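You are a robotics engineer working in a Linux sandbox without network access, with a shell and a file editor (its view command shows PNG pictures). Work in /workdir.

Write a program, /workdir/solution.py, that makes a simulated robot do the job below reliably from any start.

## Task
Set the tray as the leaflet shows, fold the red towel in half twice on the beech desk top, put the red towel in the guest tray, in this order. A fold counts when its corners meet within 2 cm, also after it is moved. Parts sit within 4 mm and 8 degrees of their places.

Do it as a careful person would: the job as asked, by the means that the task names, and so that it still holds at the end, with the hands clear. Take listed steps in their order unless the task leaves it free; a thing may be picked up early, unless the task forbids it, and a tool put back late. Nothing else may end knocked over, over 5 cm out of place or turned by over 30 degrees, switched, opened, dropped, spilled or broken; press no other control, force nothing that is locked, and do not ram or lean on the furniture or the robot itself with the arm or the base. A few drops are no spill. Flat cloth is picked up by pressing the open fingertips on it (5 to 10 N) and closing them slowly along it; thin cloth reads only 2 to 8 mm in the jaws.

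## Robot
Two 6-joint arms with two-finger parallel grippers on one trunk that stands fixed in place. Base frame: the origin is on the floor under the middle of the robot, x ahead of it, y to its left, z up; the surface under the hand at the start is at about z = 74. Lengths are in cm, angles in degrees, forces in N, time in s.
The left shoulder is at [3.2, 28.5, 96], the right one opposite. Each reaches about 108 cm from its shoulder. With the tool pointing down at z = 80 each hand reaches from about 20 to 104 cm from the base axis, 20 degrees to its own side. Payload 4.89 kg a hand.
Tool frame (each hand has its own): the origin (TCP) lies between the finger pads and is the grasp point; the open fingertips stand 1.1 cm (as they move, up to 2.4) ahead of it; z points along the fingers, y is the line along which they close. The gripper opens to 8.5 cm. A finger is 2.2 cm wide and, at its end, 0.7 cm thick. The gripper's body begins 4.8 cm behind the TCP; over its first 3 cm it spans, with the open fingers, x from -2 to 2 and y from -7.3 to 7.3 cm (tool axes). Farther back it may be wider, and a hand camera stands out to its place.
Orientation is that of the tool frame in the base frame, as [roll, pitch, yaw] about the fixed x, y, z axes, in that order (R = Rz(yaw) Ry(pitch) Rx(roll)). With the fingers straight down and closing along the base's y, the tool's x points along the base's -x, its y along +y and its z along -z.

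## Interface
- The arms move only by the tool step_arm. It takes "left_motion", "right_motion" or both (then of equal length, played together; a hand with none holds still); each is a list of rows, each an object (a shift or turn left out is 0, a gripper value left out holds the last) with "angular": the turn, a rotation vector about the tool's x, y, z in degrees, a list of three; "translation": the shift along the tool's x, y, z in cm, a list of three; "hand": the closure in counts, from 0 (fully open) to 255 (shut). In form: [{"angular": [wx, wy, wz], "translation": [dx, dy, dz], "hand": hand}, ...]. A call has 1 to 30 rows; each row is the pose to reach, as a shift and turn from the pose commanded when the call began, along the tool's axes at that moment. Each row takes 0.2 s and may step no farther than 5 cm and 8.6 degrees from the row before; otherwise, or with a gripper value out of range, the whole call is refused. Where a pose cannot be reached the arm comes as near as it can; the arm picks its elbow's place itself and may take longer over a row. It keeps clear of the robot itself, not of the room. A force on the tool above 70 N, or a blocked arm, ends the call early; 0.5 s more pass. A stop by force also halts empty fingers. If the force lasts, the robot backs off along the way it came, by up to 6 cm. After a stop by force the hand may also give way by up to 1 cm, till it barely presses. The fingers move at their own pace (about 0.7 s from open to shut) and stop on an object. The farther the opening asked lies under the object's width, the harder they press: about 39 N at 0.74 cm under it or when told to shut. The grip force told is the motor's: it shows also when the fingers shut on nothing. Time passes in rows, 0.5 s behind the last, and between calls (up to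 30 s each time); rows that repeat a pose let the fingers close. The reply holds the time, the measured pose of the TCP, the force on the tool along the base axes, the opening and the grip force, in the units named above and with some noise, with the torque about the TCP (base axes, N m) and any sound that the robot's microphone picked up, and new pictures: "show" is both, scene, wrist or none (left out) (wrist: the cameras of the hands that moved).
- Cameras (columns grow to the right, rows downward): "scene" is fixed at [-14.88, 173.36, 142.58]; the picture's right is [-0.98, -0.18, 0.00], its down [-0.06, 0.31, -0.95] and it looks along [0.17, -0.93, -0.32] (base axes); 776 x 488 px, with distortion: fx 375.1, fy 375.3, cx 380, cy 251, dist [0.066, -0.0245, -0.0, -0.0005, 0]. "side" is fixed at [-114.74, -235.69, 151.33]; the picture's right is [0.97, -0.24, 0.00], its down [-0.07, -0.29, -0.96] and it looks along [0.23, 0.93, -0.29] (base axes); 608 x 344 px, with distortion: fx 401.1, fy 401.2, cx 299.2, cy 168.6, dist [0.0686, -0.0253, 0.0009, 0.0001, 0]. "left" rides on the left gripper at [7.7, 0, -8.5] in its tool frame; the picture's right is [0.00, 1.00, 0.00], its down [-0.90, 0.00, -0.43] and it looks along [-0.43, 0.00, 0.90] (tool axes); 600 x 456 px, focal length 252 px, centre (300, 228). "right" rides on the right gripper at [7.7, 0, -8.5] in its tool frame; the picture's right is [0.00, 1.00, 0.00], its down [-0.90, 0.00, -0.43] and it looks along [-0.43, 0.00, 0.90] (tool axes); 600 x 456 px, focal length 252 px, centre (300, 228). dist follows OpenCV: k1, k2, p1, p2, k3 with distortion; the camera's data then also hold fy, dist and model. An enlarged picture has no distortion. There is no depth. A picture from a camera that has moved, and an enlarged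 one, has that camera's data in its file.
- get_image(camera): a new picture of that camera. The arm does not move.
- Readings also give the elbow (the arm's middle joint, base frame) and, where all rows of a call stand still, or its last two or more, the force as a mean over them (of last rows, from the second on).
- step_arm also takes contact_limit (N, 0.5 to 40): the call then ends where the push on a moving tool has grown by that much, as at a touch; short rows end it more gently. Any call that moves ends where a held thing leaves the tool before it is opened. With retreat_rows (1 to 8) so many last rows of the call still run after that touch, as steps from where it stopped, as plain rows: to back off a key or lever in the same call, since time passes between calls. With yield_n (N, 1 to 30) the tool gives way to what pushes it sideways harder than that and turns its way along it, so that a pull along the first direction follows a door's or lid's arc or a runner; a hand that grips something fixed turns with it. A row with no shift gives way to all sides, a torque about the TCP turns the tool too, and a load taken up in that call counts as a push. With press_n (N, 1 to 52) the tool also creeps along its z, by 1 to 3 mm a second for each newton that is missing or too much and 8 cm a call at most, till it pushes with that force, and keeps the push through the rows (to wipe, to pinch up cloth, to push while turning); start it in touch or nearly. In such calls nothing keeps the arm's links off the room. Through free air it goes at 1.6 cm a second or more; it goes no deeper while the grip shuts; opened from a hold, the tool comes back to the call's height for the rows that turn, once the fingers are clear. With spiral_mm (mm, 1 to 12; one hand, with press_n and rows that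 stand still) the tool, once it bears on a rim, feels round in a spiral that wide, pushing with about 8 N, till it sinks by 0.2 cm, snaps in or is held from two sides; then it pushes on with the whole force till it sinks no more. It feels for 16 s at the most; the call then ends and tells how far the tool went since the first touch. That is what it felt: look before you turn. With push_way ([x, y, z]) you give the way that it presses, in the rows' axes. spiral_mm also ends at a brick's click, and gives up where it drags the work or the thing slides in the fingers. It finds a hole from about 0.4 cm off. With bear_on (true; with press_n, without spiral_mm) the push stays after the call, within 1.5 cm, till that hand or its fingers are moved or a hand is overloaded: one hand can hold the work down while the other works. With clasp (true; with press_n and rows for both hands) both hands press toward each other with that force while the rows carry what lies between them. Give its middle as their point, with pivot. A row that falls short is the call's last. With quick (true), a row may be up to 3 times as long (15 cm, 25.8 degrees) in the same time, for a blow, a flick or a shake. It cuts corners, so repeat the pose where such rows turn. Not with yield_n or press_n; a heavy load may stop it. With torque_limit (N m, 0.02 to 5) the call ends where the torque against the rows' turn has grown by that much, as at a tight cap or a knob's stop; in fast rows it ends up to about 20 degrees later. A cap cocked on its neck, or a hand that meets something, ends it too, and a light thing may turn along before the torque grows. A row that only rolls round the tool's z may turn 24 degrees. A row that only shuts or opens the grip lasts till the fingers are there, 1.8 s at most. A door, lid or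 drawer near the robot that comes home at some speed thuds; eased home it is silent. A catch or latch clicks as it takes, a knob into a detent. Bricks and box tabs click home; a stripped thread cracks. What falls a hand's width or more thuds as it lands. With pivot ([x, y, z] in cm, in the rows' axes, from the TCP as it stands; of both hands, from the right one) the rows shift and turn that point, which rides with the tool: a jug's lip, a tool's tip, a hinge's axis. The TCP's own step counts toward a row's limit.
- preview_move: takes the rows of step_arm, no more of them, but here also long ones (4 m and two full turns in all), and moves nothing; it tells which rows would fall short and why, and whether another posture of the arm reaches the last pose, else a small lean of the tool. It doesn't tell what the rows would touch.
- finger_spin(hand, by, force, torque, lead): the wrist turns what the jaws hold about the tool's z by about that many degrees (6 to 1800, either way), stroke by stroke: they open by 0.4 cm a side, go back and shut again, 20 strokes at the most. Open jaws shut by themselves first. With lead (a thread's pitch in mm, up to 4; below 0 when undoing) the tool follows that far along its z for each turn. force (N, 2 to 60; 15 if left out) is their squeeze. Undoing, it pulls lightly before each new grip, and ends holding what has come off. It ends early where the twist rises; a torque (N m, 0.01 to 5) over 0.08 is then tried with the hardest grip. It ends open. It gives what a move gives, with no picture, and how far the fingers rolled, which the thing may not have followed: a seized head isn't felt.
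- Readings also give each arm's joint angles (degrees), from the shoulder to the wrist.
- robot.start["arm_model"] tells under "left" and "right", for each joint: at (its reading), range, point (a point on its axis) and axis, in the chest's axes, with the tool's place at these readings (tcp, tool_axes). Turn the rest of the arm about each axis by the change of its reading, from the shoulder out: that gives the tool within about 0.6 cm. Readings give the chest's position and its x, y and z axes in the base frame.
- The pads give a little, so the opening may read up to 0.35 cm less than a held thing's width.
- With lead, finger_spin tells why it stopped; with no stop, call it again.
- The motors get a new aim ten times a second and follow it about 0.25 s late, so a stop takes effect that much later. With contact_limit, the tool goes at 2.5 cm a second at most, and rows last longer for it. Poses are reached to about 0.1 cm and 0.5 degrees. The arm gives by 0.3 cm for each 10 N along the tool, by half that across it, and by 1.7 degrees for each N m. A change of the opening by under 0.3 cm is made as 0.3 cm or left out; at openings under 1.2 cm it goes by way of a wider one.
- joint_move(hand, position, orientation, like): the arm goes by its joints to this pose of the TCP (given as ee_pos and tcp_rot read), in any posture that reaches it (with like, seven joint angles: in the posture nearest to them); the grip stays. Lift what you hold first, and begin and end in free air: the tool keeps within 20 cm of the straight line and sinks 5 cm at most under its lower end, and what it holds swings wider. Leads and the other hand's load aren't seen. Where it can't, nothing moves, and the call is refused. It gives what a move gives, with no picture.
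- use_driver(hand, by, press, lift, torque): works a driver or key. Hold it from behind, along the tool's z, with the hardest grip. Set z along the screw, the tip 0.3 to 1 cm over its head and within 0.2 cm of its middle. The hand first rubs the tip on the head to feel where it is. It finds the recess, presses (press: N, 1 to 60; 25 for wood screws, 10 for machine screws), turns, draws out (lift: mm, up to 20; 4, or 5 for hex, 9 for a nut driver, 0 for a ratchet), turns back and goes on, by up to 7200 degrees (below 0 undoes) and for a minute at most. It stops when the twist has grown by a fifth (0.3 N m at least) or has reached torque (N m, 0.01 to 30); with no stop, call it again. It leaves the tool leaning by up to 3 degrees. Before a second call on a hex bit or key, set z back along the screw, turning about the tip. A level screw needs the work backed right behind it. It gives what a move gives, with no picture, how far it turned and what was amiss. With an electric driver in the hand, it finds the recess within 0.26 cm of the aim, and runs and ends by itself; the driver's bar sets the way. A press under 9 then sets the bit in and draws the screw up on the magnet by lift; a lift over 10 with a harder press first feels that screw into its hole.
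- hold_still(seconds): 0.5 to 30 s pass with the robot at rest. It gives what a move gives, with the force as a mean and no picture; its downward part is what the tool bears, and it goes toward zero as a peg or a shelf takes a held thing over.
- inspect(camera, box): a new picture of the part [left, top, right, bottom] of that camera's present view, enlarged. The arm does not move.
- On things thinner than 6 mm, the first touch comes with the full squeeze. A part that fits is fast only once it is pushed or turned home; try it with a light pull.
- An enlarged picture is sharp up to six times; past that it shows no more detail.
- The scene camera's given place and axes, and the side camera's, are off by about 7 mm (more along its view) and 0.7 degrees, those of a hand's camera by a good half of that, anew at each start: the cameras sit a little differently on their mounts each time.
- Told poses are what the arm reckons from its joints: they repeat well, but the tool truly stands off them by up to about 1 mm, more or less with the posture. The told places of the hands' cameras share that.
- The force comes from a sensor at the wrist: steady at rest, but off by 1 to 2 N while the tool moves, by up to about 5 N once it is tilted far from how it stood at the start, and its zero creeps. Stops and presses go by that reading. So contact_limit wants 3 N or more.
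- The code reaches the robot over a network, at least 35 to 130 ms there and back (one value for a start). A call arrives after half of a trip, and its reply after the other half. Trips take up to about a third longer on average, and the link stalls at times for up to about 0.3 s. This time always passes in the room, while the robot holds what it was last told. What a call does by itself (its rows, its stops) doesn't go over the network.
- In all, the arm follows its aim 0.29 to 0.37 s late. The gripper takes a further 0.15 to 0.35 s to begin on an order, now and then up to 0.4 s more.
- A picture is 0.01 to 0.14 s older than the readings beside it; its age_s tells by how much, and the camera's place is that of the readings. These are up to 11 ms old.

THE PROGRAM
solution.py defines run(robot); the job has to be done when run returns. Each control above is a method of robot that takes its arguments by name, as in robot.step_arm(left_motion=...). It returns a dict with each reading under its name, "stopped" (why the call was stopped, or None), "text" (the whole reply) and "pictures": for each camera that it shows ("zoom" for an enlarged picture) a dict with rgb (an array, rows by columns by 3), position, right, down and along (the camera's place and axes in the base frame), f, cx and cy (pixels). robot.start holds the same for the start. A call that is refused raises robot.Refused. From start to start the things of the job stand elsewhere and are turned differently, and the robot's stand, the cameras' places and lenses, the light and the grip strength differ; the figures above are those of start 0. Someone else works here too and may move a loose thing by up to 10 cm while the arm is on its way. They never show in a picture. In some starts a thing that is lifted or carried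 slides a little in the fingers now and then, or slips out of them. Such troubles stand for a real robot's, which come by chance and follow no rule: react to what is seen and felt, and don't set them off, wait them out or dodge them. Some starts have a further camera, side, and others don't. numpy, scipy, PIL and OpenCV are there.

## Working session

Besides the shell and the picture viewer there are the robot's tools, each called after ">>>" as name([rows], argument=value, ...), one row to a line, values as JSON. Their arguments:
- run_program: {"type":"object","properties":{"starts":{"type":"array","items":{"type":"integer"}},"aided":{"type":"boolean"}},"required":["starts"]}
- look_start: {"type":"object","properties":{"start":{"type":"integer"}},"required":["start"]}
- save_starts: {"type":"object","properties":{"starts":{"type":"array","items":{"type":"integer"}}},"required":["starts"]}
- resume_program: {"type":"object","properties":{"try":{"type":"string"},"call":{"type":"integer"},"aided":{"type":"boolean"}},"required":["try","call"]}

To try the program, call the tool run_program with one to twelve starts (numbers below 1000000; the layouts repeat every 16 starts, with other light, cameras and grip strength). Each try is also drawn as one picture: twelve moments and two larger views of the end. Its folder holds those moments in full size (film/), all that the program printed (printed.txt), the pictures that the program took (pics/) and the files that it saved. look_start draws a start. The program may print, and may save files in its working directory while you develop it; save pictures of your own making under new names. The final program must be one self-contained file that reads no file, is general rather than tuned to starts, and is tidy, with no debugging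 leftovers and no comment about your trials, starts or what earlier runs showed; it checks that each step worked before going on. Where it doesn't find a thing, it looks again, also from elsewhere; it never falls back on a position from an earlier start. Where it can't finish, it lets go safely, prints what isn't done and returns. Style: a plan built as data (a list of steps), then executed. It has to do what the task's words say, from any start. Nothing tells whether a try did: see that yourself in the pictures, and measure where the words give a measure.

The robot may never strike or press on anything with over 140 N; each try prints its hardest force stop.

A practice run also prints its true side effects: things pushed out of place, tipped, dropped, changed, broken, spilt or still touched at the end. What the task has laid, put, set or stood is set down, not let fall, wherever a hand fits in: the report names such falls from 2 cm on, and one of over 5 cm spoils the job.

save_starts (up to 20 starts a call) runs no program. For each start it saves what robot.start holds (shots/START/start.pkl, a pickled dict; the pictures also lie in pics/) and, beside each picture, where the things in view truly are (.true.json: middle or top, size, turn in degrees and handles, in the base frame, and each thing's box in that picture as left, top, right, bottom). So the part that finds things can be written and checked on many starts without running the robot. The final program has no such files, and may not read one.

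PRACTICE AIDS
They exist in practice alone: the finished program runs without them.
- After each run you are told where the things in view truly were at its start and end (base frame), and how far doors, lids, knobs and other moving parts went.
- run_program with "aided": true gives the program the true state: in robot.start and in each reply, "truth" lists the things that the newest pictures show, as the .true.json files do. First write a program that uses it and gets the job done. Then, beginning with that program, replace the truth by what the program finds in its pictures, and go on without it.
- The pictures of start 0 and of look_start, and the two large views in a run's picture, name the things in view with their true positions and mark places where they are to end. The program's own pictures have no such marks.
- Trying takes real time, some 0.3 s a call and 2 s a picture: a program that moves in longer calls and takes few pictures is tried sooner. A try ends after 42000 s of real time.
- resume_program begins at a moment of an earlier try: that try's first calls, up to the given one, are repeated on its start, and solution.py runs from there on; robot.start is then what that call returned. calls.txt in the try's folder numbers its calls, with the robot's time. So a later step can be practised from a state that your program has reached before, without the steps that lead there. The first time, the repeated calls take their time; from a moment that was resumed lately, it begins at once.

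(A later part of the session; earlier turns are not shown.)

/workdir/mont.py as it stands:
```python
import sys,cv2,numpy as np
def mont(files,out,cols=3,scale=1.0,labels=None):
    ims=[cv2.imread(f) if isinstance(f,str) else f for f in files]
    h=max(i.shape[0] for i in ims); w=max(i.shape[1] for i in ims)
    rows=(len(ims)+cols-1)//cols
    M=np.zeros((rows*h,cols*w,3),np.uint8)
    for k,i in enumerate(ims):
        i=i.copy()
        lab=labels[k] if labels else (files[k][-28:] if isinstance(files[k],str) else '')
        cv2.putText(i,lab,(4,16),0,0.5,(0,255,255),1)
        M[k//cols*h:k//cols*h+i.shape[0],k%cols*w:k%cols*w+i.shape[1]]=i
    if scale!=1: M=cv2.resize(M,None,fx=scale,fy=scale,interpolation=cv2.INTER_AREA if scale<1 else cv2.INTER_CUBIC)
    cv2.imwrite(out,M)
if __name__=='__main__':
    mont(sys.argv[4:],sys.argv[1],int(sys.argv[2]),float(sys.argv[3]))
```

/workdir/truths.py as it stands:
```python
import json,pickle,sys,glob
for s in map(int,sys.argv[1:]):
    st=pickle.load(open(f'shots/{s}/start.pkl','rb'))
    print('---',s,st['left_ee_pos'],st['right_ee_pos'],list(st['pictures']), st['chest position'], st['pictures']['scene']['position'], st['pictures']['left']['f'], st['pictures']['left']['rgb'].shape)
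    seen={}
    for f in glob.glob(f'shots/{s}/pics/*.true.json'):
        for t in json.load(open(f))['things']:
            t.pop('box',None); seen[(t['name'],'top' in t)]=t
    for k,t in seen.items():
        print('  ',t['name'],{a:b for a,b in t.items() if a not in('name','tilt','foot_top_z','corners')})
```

View /workdir/view/a.png

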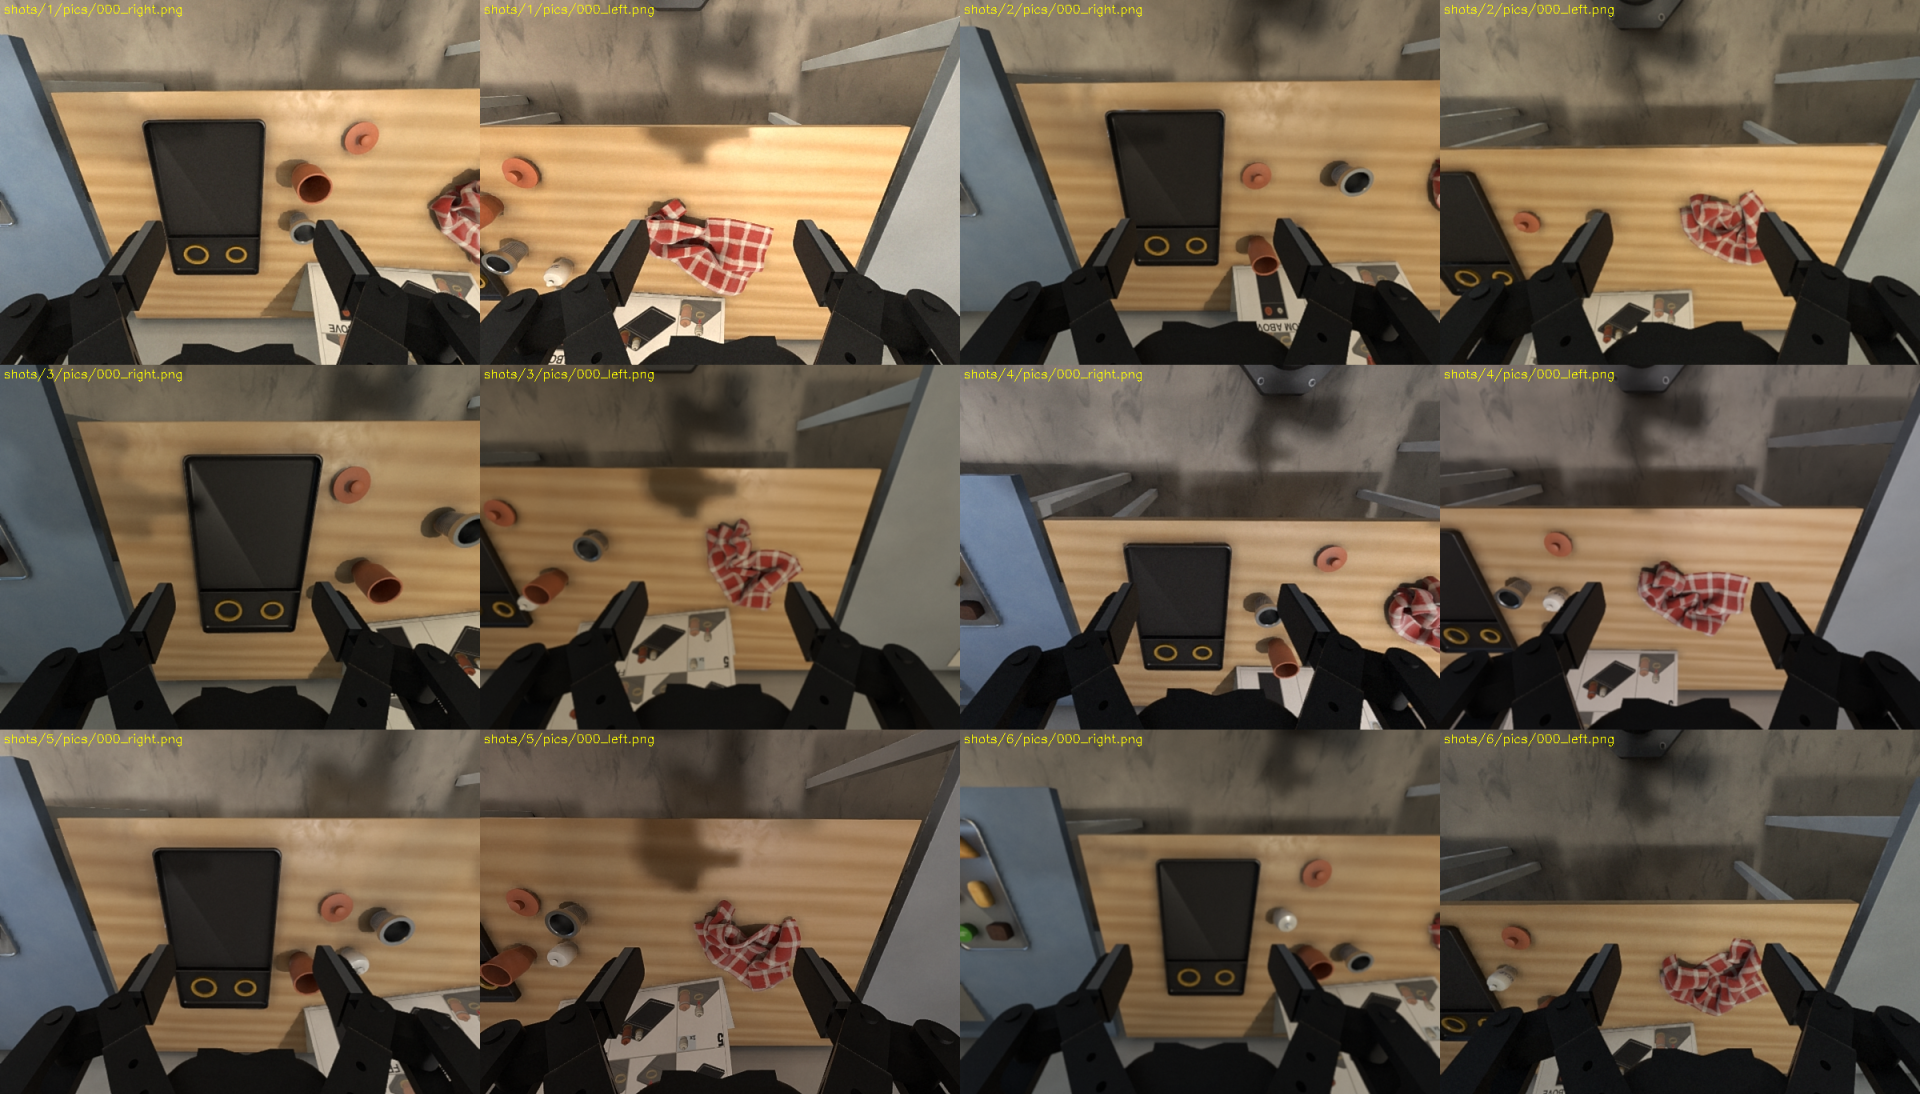

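```bash
cd /workdir && cat > solution.py <<'E'
import numpy as np, cv2, os, sys, time, pickle
from scipy.spatial.transform import Rotation as Rot
DOWN=np.diag([-1.,1.,-1.])
def rz(a): return Rot.from_euler('z',a,degrees=True).as_matrix()
def ry(a): return Rot.from_euler('y',a,degrees=True).as_matrix()
class B:
    def __init__(s,r):
        s.r=r; s.last=r.start
    def pose(s,h):
        return np.array(s.last[h+'_ee_pos']),Rot.from_euler('xyz',s.last[h+'_tcp_rot'],degrees=True).as_matrix()
    def go(s,h,p,R,hand=None,**k):
        p0,R0=s.pose(h)
        t=R0.T@(np.array(p)-p0); w=Rot.from_matrix(R0.T@R).as_rotvec(degrees=True)
        n=int(max(np.linalg.norm(t)/4,np.linalg.norm(w)/8))+1
        rows=[dict(translation=list(t*i/n),angular=list(w*i/n)) for i in range(1,n+1)]
        if hand is not None:
            for r in rows: r['hand']=hand
        s.last=s.r.step_arm(**{h+'_motion':rows},**k)
        return s.last
def run(robot):
    print(os.getcwd(), os.path.exists('/workdir/truths.py'), [a for a in dir(robot) if a[0]!='_'])
    b=B(robot)
    t=time.time()
    b.go('left',[55,35,110],DOWN)
    r=b.go('right',[72,-8,112],ry(-50)@DOWN,show='wrist')
    print(r['text'],list(r),time.time()-t)
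    r=robot.inspect(camera='right',box=[130,60,470,320])
    print(r['text'],{k:(v if k!='rgb' else v.shape) for k,v in r['pictures']['zoom'].items()},time.time()-t)
    r=robot.inspect(camera='right',box=[150,80,310,200])
    r=robot.inspect(camera='right',box=[290,80,450,200])
    r=robot.inspect(camera='right',box=[150,180,310,300])
    r=robot.inspect(camera='right',box=[290,180,450,300])
    print(time.time()-t)
E
```

```text
(no output)
```

>>> run_program(starts=[0], aided=true)

```text
start 0: the program ran to its end; ended at 5 s after 7 calls; force stops 0; side effects: none; picture: runs/002_start0/film.png
truly, at the start (base frame, cm): clay cup middle [91.3, -10.9, 77.6], turned -79.0 degrees; tea strainer middle [79.3, -21.7, 76.4], turned -9.0 degrees; clay lid middle [60.8, -13.8, 75.5], turned -113.0 degrees; sugar pot middle [68.9, -14.8, 76.8], turned -89.0 degrees; red towel middle [72.8, 24.9, 75.5], its own corners [[66.2, 23.9, 74.1], [69.5, 15.1, 74.1], [86.0, 35.8, 74.1], [71.0, 42.4, 74.1]], 42% lying open; beech desk top top [87.8, -6.0, 74.0], turned -90.0 degrees; guest tray top [74.0, -40.5, 74.5], turned -90.0 degrees; guest tray middle [79.6, -40.5, 75.0], turned -90.0 degrees
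truly, at the end (base frame, cm): clay cup middle [91.3, -10.9, 77.6], turned -79.0 degrees; tea strainer middle [79.3, -21.7, 76.4], turned -9.0 degrees; clay lid middle [60.8, -13.8, 75.5], turned -113.0 degrees; sugar pot middle [68.9, -14.8, 76.8], turned -89.0 degrees; red towel middle [72.8, 24.9, 75.5], its own corners [[66.2, 23.9, 74.1], [69.5, 15.1, 74.1], [86.0, 35.8, 74.1], [71.0, 42.4, 74.1]], 42% lying open; beech desk top top [87.8, -6.0, 74.0], turned -90.0 degrees; guest tray top [74.0, -40.5, 74.5], turned -90.0 degrees
/workdir/runs/002_start0 True ['Refused', 'start']
t: 4.1
left_ee_pos: [55.01, 35.02, 109.99]
left_tcp_rot: [-180.0, 0.0, -179.9]
left_force: [-0.4, -0.3, -0.3]
left_torque: [0.04, -0.06, -0.02]
left_opening: 8.53
left_grasp_force: 0.0
left_joint angles: [-7.6, -1.8, 0.0, 98.0, 96.3, 90.0, -7.5]
left_elbow: [4.8, 41.1, 138.5]
right_ee_pos: [72.0, -7.99, 111.97]
right_tcp_rot: [-179.6, 49.8, -180.0]
right_force: [1.4, 0.8, -0.9]
right_torque: [-0.07, 0.04, -0.06]
right_opening: 8.53
right_grasp_force: 0.0
right_joint angles: [22.5, 19.7, 0.0, 94.1, 161.2, 107.4, 15.0]
right_elbow: [19.02, -35.89, 135.99]
right joints allow a turn about the tool's z of: [160.0, -190.0]
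chest position: [-0.01, -0.02, 96.01]
chest axes: [[1.0, 0.0001, 0.0], [-0.0001, 1.0, 0.0], [0.0, 0.0, 1.0]] ['stopped', 'text', 't', 'left_ee_pos', 'left_tcp_rot', 'left_force', 'left_torque', 'left_opening', 'left_grasp_force', 'left_joint angles', 'left_elbow', 'right_ee_pos', 'right_tcp_rot', 'right_force', 'right_torque', 'right_opening', 'right_grasp_force', 'right_joint angles', 'right_elbow', "right joints allow a turn about the tool's z of", 'chest position', 'chest axes', 'truth', 'pictures'] 15.402095317840576
1.75 times; it has an f, cx and cy of its own {'position': array([ 60.56,  -7.92, 111.48]), 'right': array([ 0.0044,  1.    , -0.0053]), 'down': array([0.2502, 0.0041, 0.9682]), 'along': array([ 0.9682, -0.0055, -0.2502]), 'f': 441.7, 'cx': 300.0, 'cy': 294.6, 'age_s': 0.045, 'rgb': (456, 600, 3)} 16.979474782943726
23.950435638427734
```

```bash
cd /workdir && ls -R runs/002_start0 | head -60; cat runs/002_start0/calls.txt
```

```text
runs/002_start0:
calls.txt
film
film.png
pics
printed.txt
solution.py

runs/002_start0/film:
00_0s.png
01_0s.png
02_0s.png
03_0s.png
04_0s.png
05_0s.png
06_5s.png
07_5s.png
08_5s.png
09_5s.png
10_5s.png
11_5s.png

runs/002_start0/pics:
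000_left.json
000_left.png
000_right.json
000_right.png
000_scene.json
000_scene.png
000_side.json
000_side.png
002_right.json
002_right.png
003_zoom.json
003_zoom.png
004_zoom.json
004_zoom.png
005_zoom.json
005_zoom.png
006_zoom.json
006_zoom.png
007_zoom.json
007_zoom.png
1 1.8 s step_arm
2 4.1 s step_arm
3 4.3 s inspect
4 4.4 s inspect
5 4.6 s inspect
6 4.7 s inspect
7 4.8 s inspect
```

```bash
cd /workdir && python3 -c "
import cv2
from mont import mont
P='runs/002_start0/pics/'
mont([cv2.rotate(cv2.imread(P+f),cv2.ROTATE_180) for f in ['002_right.png','003_zoom.png','007_zoom.png','006_zoom.png','005_zoom.png','004_zoom.png']],'view/a.png',2)
"
```

```text
(no output)
```

View /workdir/view/a.png

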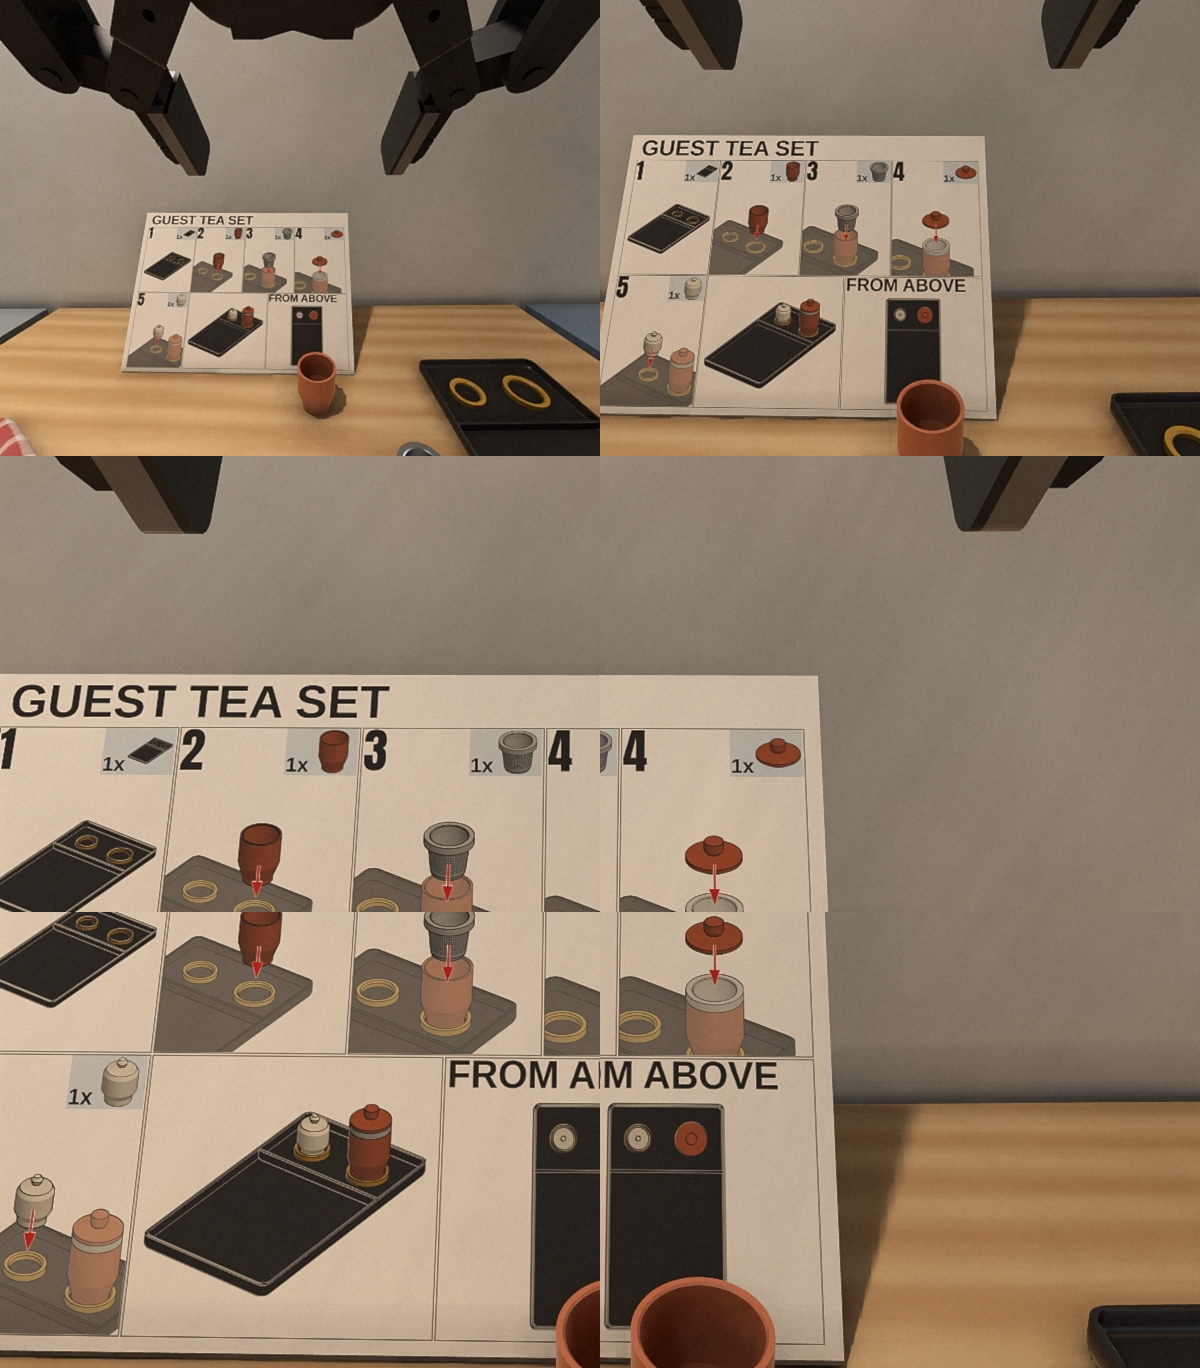

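```bash
cd /workdir && mkdir -p dev && cat > dev/base.py <<'E'
import numpy as np, cv2, os, sys, time, pickle
from scipy.spatial.transform import Rotation as Rot
DOWN=np.diag([-1.,1.,-1.])
def rz(a): return Rot.from_euler('z',a,degrees=True).as_matrix()
def ry(a): return Rot.from_euler('y',a,degrees=True).as_matrix()
def rx(a): return Rot.from_euler('x',a,degrees=True).as_matrix()
def project(pic,P):
    d=np.asarray(P,float)-pic['position']
    z=d@pic['along']
    return np.stack([pic['cx']+pic['f']*(d@pic['right'])/z,pic['cy']+pic['f']*(d@pic['down'])/z],-1)
class B:
    def __init__(s,r):
        s.r=r; s.last=r.start; s.t0=time.time()
    def pose(s,h):
        return np.array(s.last[h+'_ee_pos']),Rot.from_euler('xyz',s.last[h+'_tcp_rot'],degrees=True).as_matrix()
    def rows(s,h,p,R,hand,n):
        p0,R0=s.pose(h)
        if p is None: p=p0
        if R is None: R=R0
        t=R0.T@(np.array(p)-p0); w=Rot.from_matrix(R0.T@R).as_rotvec(degrees=True)
        rows=[dict(translation=list(t*i/n),angular=list(w*i/n)) for i in range(1,n+1)]
        if hand is not None:
            for r in rows: r['hand']=int(hand)
        return rows
    def need(s,h,p,R,step):
        p0,R0=s.pose(h)
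        if p is None: p=p0
        if R is None: R=R0
        return int(max(np.linalg.norm(np.array(p)-p0)/step,np.linalg.norm(Rot.from_matrix(R0.T@R).as_rotvec(degrees=True))/8))+1
    def go(s,h,p,R=None,hand=None,step=4,**k):
        n=min(30,s.need(h,p,R,step))
        s.last=s.r.step_arm(**{h+'_motion':s.rows(h,p,R,hand,n)},**k)
        s.log(h)
        return s.last
    def go2(s,pl,Rl,pr,Rr,hl=None,hr=None,step=4,**k):
        n=min(30,max(s.need('left',pl,Rl,step),s.need('right',pr,Rr,step)))
        s.last=s.r.step_arm(left_motion=s.rows('left',pl,Rl,hl,n),right_motion=s.rows('right',pr,Rr,hr,n),**k)
        s.log('left');s.log('right')
        return s.last
    def raw(s,h,rows,**k):
        s.last=s.r.step_arm(**{h+'_motion':rows},**k); s.log(h); return s.last
    def log(s,h):
        l=s.last
        print('%.0fs t=%.1f'%(time.time()-s.t0,l['t']),h[0],l[h+'_ee_pos'],l[h+'_tcp_rot'],'F',l[h+'_force'],'open',l[h+'_opening'],l[h+'_grasp_force'],l['stopped'] or '')
    def zoom(s,h,P,half):
        p,R=s.pose(h)
        pic=dict(position=p+R@[7.7,0,-8.5],right=R@[0,1,0],down=R@[-.902,0,-.4317],along=R@[-.4317,0,.902],f=251.9,cx=300,cy=228)
        u=project(pic,P); k=half*251.9/((np.array(P)-pic['position'])@pic['along'])
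        box=[max(0,u[0]-k*1.316),max(0,u[1]-k),min(600,u[0]+k*1.316),min(456,u[1]+k)]
        return s.r.inspect(camera=h,box=[int(v) for v in box])
def truth(r):
    t=r['truth']
    if isinstance(t,dict): t=t.get('things',t)
    return {(x['name']+('_top' if 'top' in x else '')):x for x in t}
E
cat > solution.py <<'E'
import sys; sys.path.insert(0,'/workdir/dev')
from base import *
def run(robot):
    b=B(robot); T=truth(robot.start); print(T)
    c=np.array(T['red towel']['centre'])
    Rv=ry(25.6)@DOWN
    b.go('left',[c[0]-2,c[1],74+22],Rv,show='wrist')
    b.zoom('left',c,14)
    b.zoom('left',T['red towel']['own_corners'][3],4)
    b.zoom('left',T['red towel']['own_corners'][2],4)
    b.zoom('left',T['red towel']['own_corners'][0],6)
    b.go('left',[60,40,105],DOWN)
    b.go('right',[60,-18,86],ry(-30)@DOWN,show='wrist')
    for n in ['clay cup','tea strainer','sugar pot']:
        b.zoom('right',T[n]['centre'],5)
    b.go('right',[48,-14,84],ry(-50)@DOWN,show='wrist')
    for n in ['clay lid','tea strainer','sugar pot']:
        b.zoom('right',T[n]['centre'],4)
    b.go('right',[60,-30,100],DOWN)
    b.go('right',[88,-40.5,90],DOWN,show='wrist')
    b.zoom('right',[92,-40.5,75],8)
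E
```

```text
(no output)
```

>>> run_program(starts=[0], aided=true)

```text
start 0: the program ran to its end; ended at 14 s after 17 calls; force stops 0; side effects: none; picture: runs/003_start0/film.png
truly, at the start (base frame, cm): clay cup middle [91.3, -10.9, 77.6], turned -79.0 degrees; tea strainer middle [79.3, -21.7, 76.4], turned -9.0 degrees; clay lid middle [60.8, -13.8, 75.5], turned -113.0 degrees; sugar pot middle [68.9, -14.8, 76.8], turned -89.0 degrees; red towel middle [72.8, 24.9, 75.5], its own corners [[66.2, 23.9, 74.1], [69.5, 15.1, 74.1], [86.0, 35.8, 74.1], [71.0, 42.4, 74.1]], 42% lying open; beech desk top top [87.8, -6.0, 74.0], turned -90.0 degrees; guest tray top [74.0, -40.5, 74.5], turned -90.0 degrees; guest tray middle [79.6, -40.5, 75.0], turned -90.0 degrees
truly, at the end (base frame, cm): clay cup middle [91.3, -10.9, 77.6], turned -79.0 degrees; tea strainer middle [79.3, -21.7, 76.4], turned -9.0 degrees; clay lid middle [60.8, -13.8, 75.5], turned -113.0 degrees; sugar pot middle [68.9, -14.8, 76.8], turned -89.0 degrees; red towel middle [72.8, 24.9, 75.5], its own corners [[66.2, 23.9, 74.1], [69.5, 15.1, 74.1], [86.0, 35.8, 74.1], [71.0, 42.4, 74.1]], 42% lying open; beech desk top top [87.8, -6.0, 74.0], turned -90.0 degrees; guest tray top [74.0, -40.5, 74.5], turned -90.0 degrees; guest tray middle [79.6, -40.5, 75.0], turned -90.0 degrees
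{'clay cup': {'name': 'clay cup', 'centre': [91.3, -10.9, 77.6], 'size': [5.8, 5.8, 7.2], 'yaw': -79.0, 'tilt': 0, 'foot_top_z': [74.0, 81.2]}, 'tea strainer': {'name': 'tea strainer', 'centre': [79.3, -21.7, 76.4], 'size': [5.8, 5.8, 4.9], 'yaw': -9.0, 'tilt': 0, 'foot_top_z': [74.0, 78.9]}, 'clay lid': {'name': 'clay lid', 'centre': [60.8, -13.8, 75.5], 'size': [5.8, 5.8, 3.0], 'yaw': -113.0, 'tilt': 0, 'foot_top_z': [74.0, 77.0]}, 'sugar pot': {'name': 'sugar pot', 'centre': [68.9, -14.8, 76.8], 'size': [4.4, 4.4, 5.6], 'yaw': -89.0, 'tilt': 0, 'foot_top_z': [74.0, 79.6]}, 'red towel': {'name': 'red towel', 'centre': [72.8, 24.9, 75.5], 'corners': [[70.5, 12.8, 74.3], [89.0, 34.1, 74.1], [71.0, 42.4, 74.1], [62.6, 21.3, 74.1]], 'top_z': 81.7, 'own_corners': [[66.2, 23.9, 74.1], [69.5, 15.1, 74.1], [86.0, 35.8, 74.1], [71.0, 42.4, 74.1]], 'lies_open': 0.42}, 'beech desk top_top': {'name': 'beech desk top', 'top': [87.8, -6.0, 74.0], 'size': [119.0, 61.0], 'yaw': -90.0}, 'guest tray_top': {'name': 'guest tray', 'top': [74.0, -40.5, 74.5], 'size': [19.8, 24.4], 'yaw': -90.0}, 'guest tray': {'name': 'guest tray', 'centre': [79.6, -40.5, 75.0], 'size': [21.0, 37.0, 2.0], 'yaw': -90.0, 'tilt': 0, 'foot_top_z': [74.0, 76.0]}}
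7s t=2.0 l [70.78, 24.85, 96.0] [179.9, -25.5, -180.0] F [0.5, -0.3, -0.2] open 8.53 0.0 
17s t=4.6 l [60.03, 40.07, 105.04] [-179.9, -0.1, -180.0] F [0.4, -0.1, -0.4] open 8.53 0.0 
23s t=6.8 r [59.99, -18.05, 85.95] [-179.6, 30.0, -180.0] F [1.2, 0.8, 0.1] open 8.53 0.1 
33s t=8.8 r [47.89, -14.04, 84.07] [179.4, 49.9, 179.6] F [1.8, 1.1, -0.3] open 8.53 0.0 
43s t=11.5 r [60.1, -29.95, 100.02] [179.9, 0.2, -179.7] F [-0.7, 0.1, -0.1] open 8.53 0.0 
51s t=14.1 r [87.98, -40.61, 89.91] [-179.6, 0.0, 179.7] F [-0.5, 0.0, -0.5] open 8.53 0.1
```

```bash
cd /workdir && P=runs/003_start0/pics; ls $P/*.png; python3 mont.py view/a.png 3 1 $(ls $P/*.png | grep -v 000_ | head -6); python3 mont.py view/b.png 3 1 $(ls $P/*.png | grep -v 000_ | tail -9)
```

```text
runs/003_start0/pics/000_left.png
runs/003_start0/pics/000_right.png
runs/003_start0/pics/000_scene.png
runs/003_start0/pics/000_side.png
runs/003_start0/pics/001_left.png
runs/003_start0/pics/002_zoom.png
runs/003_start0/pics/003_zoom.png
runs/003_start0/pics/004_zoom.png
runs/003_start0/pics/005_zoom.png
runs/003_start0/pics/007_right.png
runs/003_start0/pics/009_zoom.png
runs/003_start0/pics/010_zoom.png
runs/003_start0/pics/011_zoom.png
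runs/003_start0/pics/012_right.png
runs/003_start0/pics/013_zoom.png
runs/003_start0/pics/014_zoom.png
runs/003_start0/pics/015_zoom.png
runs/003_start0/pics/017_right.png
runs/003_start0/pics/019_zoom.png
```

View /workdir/view/a.png

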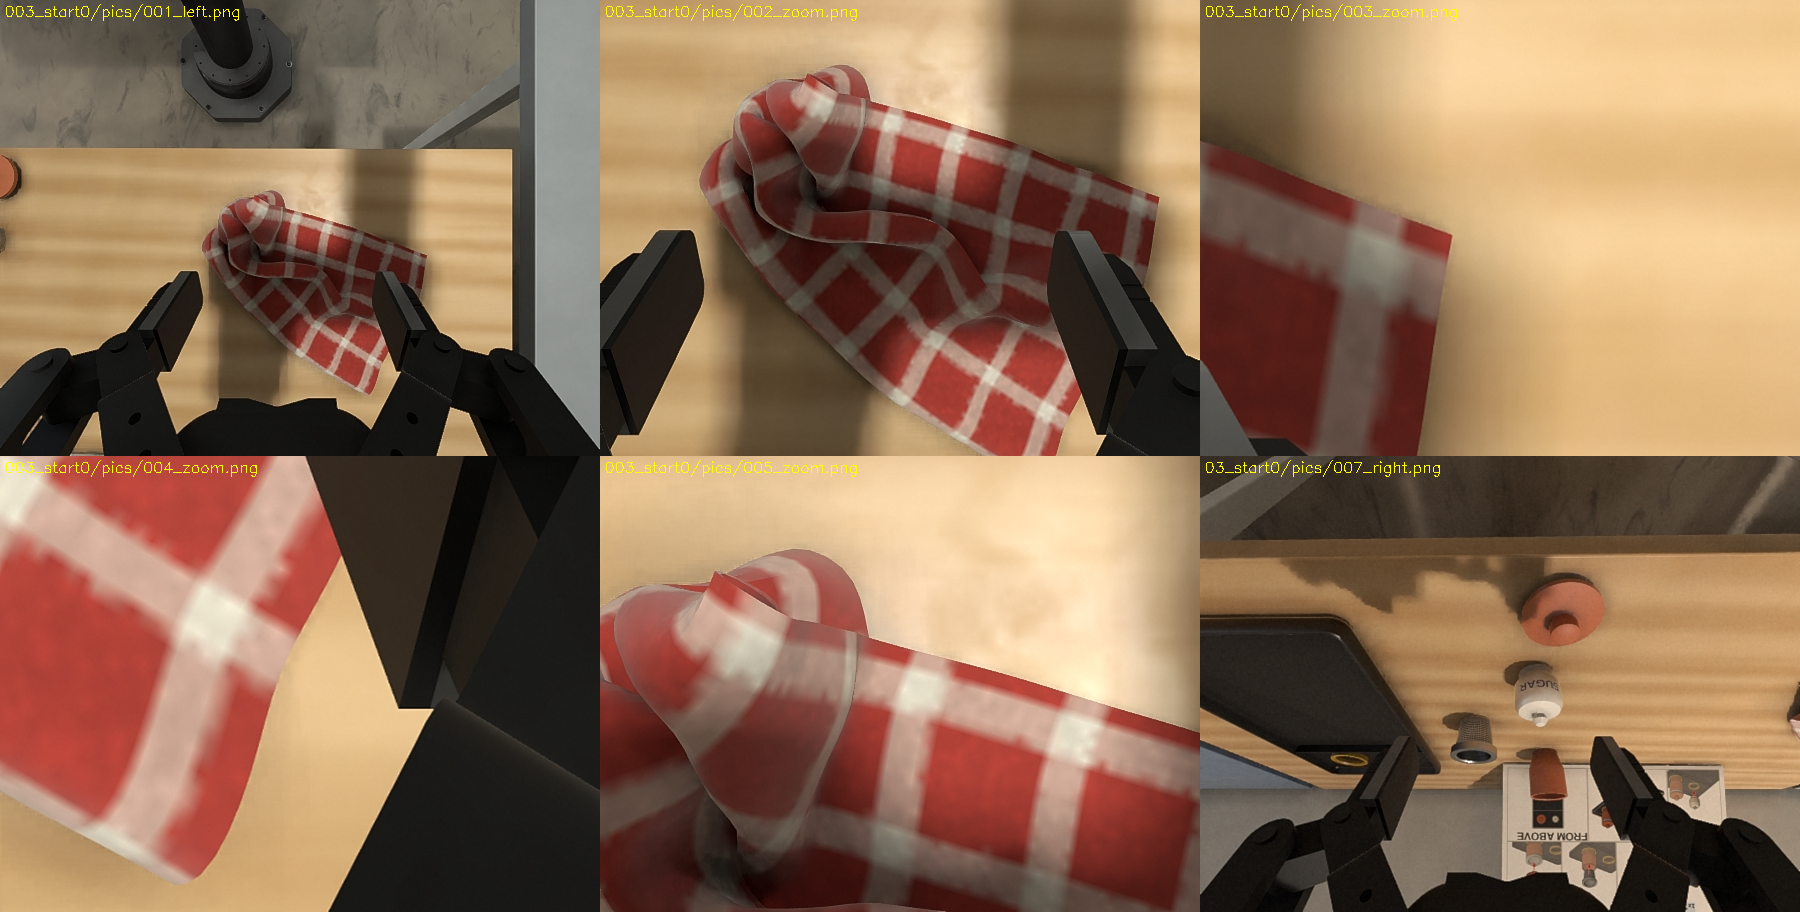

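View /workdir/view/b.png

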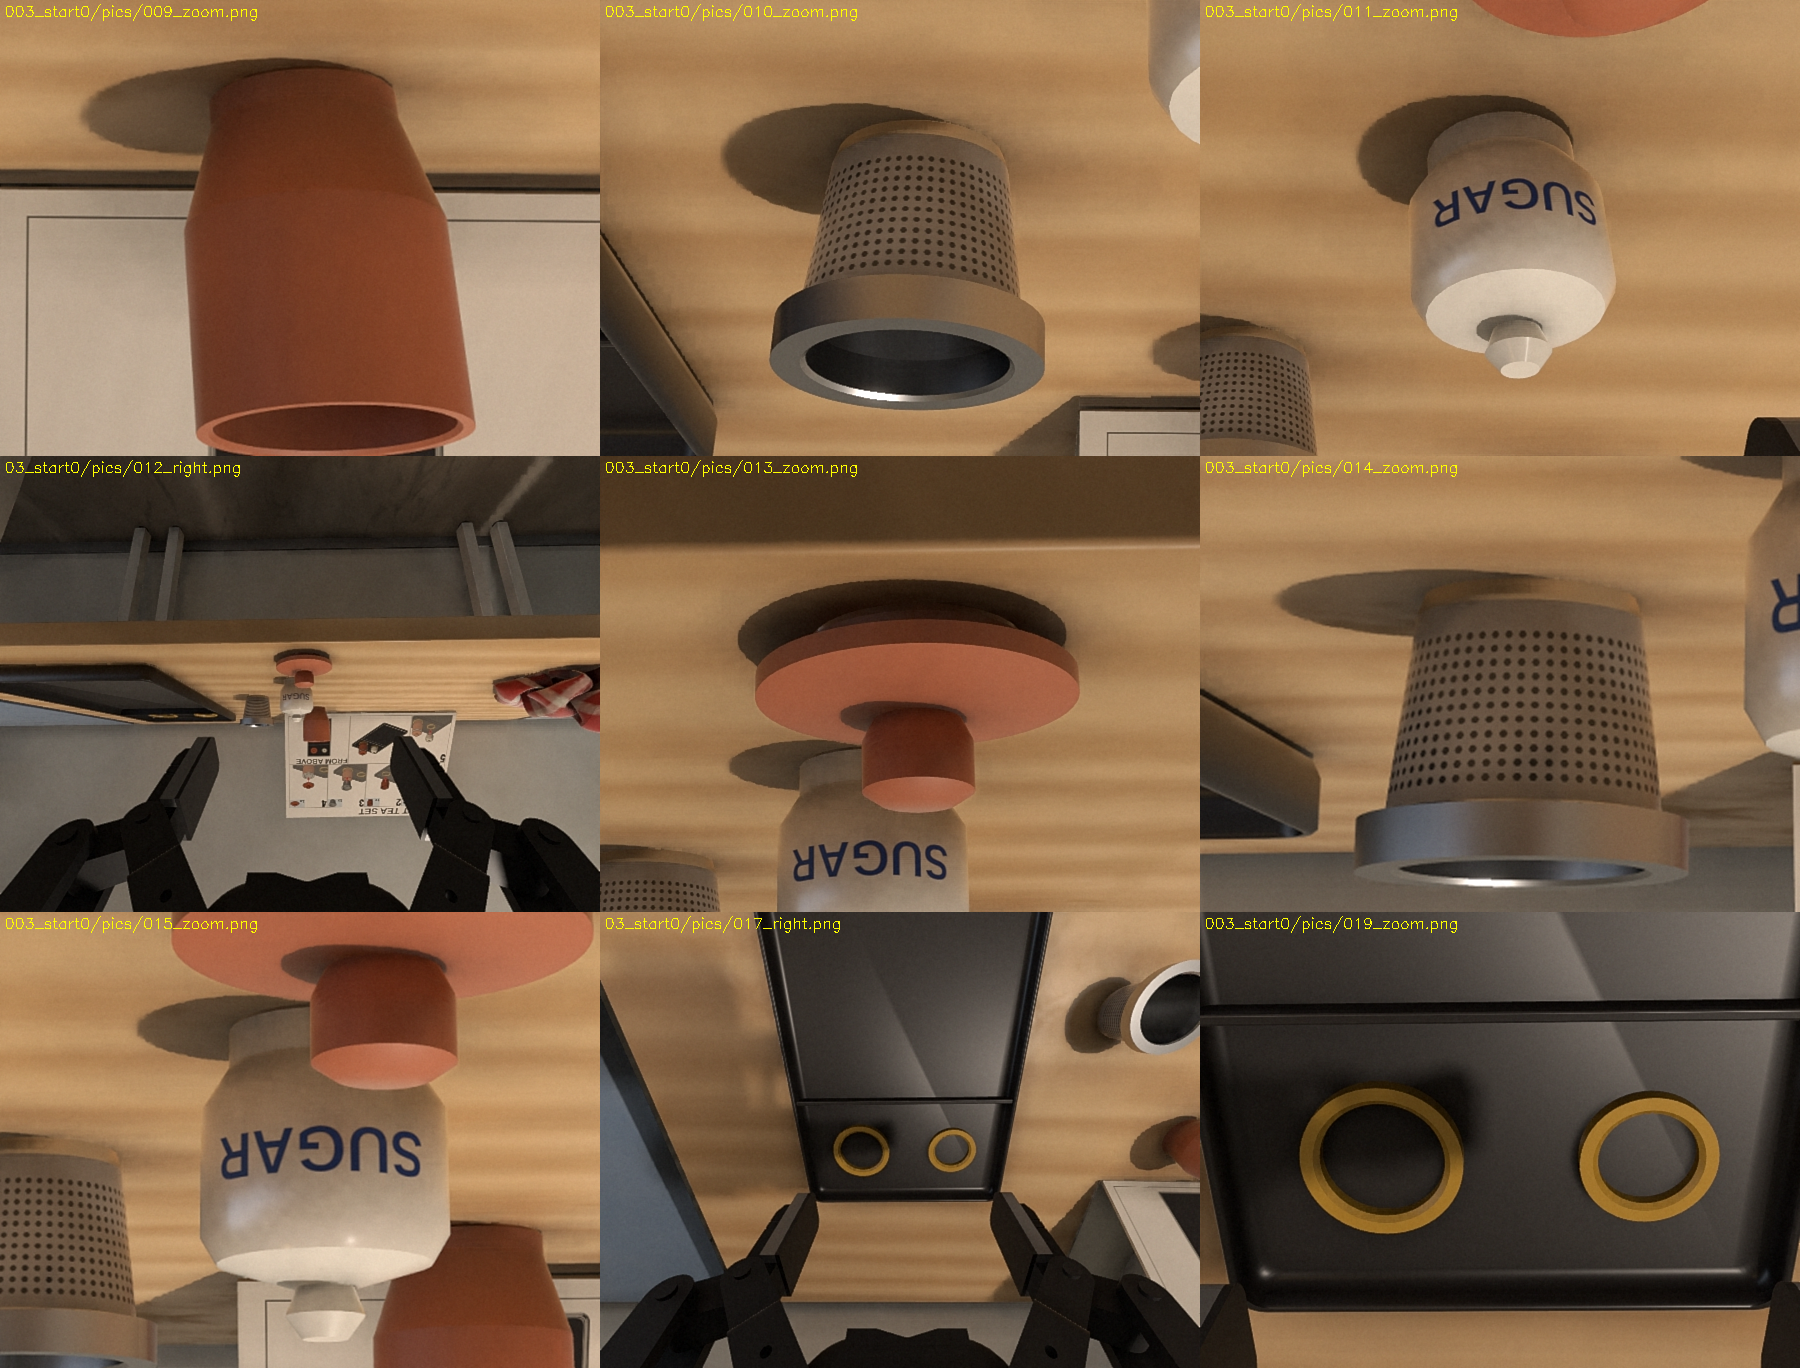

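```bash
cd /workdir && cat >> dev/base.py <<'E'
def counts(w): return int(np.clip(round(255*(1-w/8.5)),0,255))
def towel(r):
    t=truth(r).get('red towel')
    if t: print('   towel',t['own_corners'],t['lies_open'],t['top_z'],t['corners'])
    return t
E
cat > solution.py <<'E'
import sys; sys.path.insert(0,'/workdir/dev')
from base import *
def run(robot):
    b=B(robot); T=truth(robot.start)
    C=np.array(T['red towel']['own_corners'])
    c=C[3]
    d=np.array([np.cos(np.radians(-50)),np.sin(np.radians(-50)),0])
    R=rz(-50+90)@DOWN
    p=c+2.5*d
    b.go('left',[p[0],p[1],82],R,hand=counts(4.5))
    b.go('left',[p[0],p[1],77.5],R,show='wrist')
    b.go('left',[p[0],p[1],75],R,contact_limit=4,step=0.5); print(b.last['text'])
    z=dict(translation=[0,0,0],angular=[0,0,0])
    b.raw('left',[z]*4,press_n=7,show='wrist'); print(b.last['text'])
    b.raw('left',[dict(z,hand=int(h)) for h in np.linspace(counts(4.5),255,12)]+[z]*3,press_n=7,show='wrist'); print(b.last['text'])
    towel(b.last)
    b.go('left',[p[0],p[1],82],R,step=1.5,show='wrist')
    towel(b.last)
    b.go('left',[p[0],p[1]-12,100],R,step=2.5)
    towel(b.last)
    b.go('left',[72,22,122],R,step=2.5,show='wrist')
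    towel(b.last)
    b.go('right',[66,-12,104],rz(80)@ry(-64)@DOWN,show='both')
    towel(b.last)
    b.zoom('right',[72,22,100],25)
E
```

```text
(no output)
```

>>> run_program(starts=[0], aided=true)

```text
start 0: the program ran to its end; ended at 26 s after 10 calls; force stops 0; side effects: gt towel is still touched; picture: runs/004_start0/film.png
truly, at the start (base frame, cm): clay cup middle [91.3, -10.9, 77.6], turned -79.0 degrees; tea strainer middle [79.3, -21.7, 76.4], turned -9.0 degrees; clay lid middle [60.8, -13.8, 75.5], turned -113.0 degrees; sugar pot middle [68.9, -14.8, 76.8], turned -89.0 degrees; red towel middle [72.8, 24.9, 75.5], its own corners [[66.2, 23.9, 74.1], [69.5, 15.1, 74.1], [86.0, 35.8, 74.1], [71.0, 42.4, 74.1]], 42% lying open; beech desk top top [87.8, -6.0, 74.0], turned -90.0 degrees; guest tray top [74.0, -40.5, 74.5], turned -90.0 degrees; guest tray middle [79.6, -40.5, 75.0], turned -90.0 degrees
truly, at the end (base frame, cm): clay cup middle [91.3, -10.9, 77.6], turned -79.0 degrees; tea strainer middle [79.3, -21.7, 76.4], turned -9.0 degrees; clay lid middle [60.8, -13.8, 75.5], turned -113.0 degrees; sugar pot middle [68.9, -14.8, 76.8], turned -89.0 degrees; red towel middle [70.5, 20.4, 99.8], its own corners [[70.7, 23.6, 87.1], [72.8, 16.1, 78.5], [80.1, 22.6, 98.4], [71.3, 23.0, 119.0]], 14% lying open; beech desk top top [87.8, -6.0, 74.0], turned -90.0 degrees; guest tray top [74.0, -40.5, 74.5], turned -90.0 degrees; guest tray middle [79.6, -40.5, 75.0], turned -90.0 degrees
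ing: 8.53
right_grasp_force: 0.0
right_joint angles: [-8.3, 3.9, 0.0, 97.5, 101.4, 90.1, -8.4]
right_elbow: [8.99, -41.71, 138.41]
left joints allow a turn about the tool's z of: [200.0, -140.0]
chest position: [-0.03, -0.03, 96.01]
chest axes: [[1.0, 0.0, 0.0002], [0.0, 1.0, 0.0001], [-0.0002, -0.0001, 1.0]]
103s t=15.8 l [72.63, 40.49, 76.6] [180.0, 0.0, -139.9] F [-0.7, -0.3, 7.2] open 0.28 7.5 
t: 15.8
left_ee_pos: [72.63, 40.49, 76.6]
left_tcp_rot: [180.0, 0.0, -139.9]
left_force: [-0.7, -0.3, 7.2]
left_mean force: [-0.56, -0.21, 7.24]
left_torque: [0.05, 0.09, -0.03]
left_opening: 0.28
left_grasp_force: 7.5
left_joint angles: [-10.3, 40.3, 0.0, 94.5, 134.8, 90.0, 29.8]
left_elbow: [33.2, 46.19, 128.39]
right_ee_pos: [58.69, -36.17, 106.44]
right_tcp_rot: [180.0, 0.0, -179.9]
right_force: [-0.2, -0.2, 0.2]
right_mean force: [-0.34, -0.26, 0.18]
right_torque: [0.04, -0.03, -0.02]
right_opening: 8.53
right_grasp_force: 0.1
right_joint angles: [-8.3, 3.9, 0.0, 97.5, 101.4, 90.1, -8.4]
right_elbow: [8.99, -41.71, 138.41]
left joints allow a turn about the tool's z of: [200.0, -140.0]
chest position: [-0.03, -0.03, 96.01]
chest axes: [[1.0, 0.0, 0.0002], [0.0, 1.0, 0.0001], [-0.0002, -0.0001, 1.0]]
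   towel [[66.2, 24.0, 74.1], [69.5, 15.1, 74.1], [86.0, 35.8, 74.1], [72.4, 40.7, 74.0]] 0.44 81.6 [[70.5, 12.8, 74.3], [89.2, 33.9, 75.7], [75.0, 42.3, 74.9], [62.6, 21.3, 74.1]]
114s t=17.4 l [72.58, 40.53, 81.64] [180.0, 0.0, -139.9] F [0.3, -0.2, -0.2] open 0.28 6.9 
   towel [[65.8, 24.1, 74.1], [69.5, 15.1, 74.1], [86.6, 36.4, 74.1], [71.9, 41.4, 78.7]] 0.44 81.4 [[70.6, 12.9, 74.4], [89.5, 34.5, 74.1], [75.0, 42.3, 79.9], [62.5, 21.3, 74.1]]
130s t=20.0 l [72.63, 28.52, 100.1] [-180.0, 0.0, -139.8] F [0.2, 0.1, -0.5] open 0.28 6.9 
   towel [[65.2, 23.8, 75.1], [69.5, 15.2, 74.1], [70.6, 32.5, 77.0], [72.0, 29.4, 97.1]] 0.2 99.2 [[70.6, 13.1, 74.4], [79.4, 29.5, 78.1], [72.3, 33.6, 83.6], [60.5, 19.6, 78.5]]
161s t=22.7 l [72.03, 22.04, 121.9] [179.8, -0.3, -140.3] F [-0.2, -0.1, -0.6] open 0.28 6.6 
   towel [[70.9, 22.9, 86.9], [73.9, 15.4, 78.5], [79.0, 20.3, 98.4], [71.3, 22.9, 118.9]] 0.14 121.0 [[67.0, 10.8, 84.0], [79.0, 20.3, 98.4], [70.5, 28.7, 95.2], [65.7, 11.7, 84.6]]
201s t=26.1 r [65.95, -11.96, 104.02] [-179.5, 64.1, -99.5] F [-0.3, -1.5, -2.8] open 8.53 0.0 
   towel [[70.8, 23.4, 87.1], [72.9, 16.0, 78.5], [80.3, 23.1, 98.5], [71.3, 23.0, 119.0]] 0.14 121.0 [[65.5, 12.0, 83.9], [80.3, 23.1, 98.5], [71.2, 29.2, 96.0], [64.4, 13.0, 84.6]]
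```

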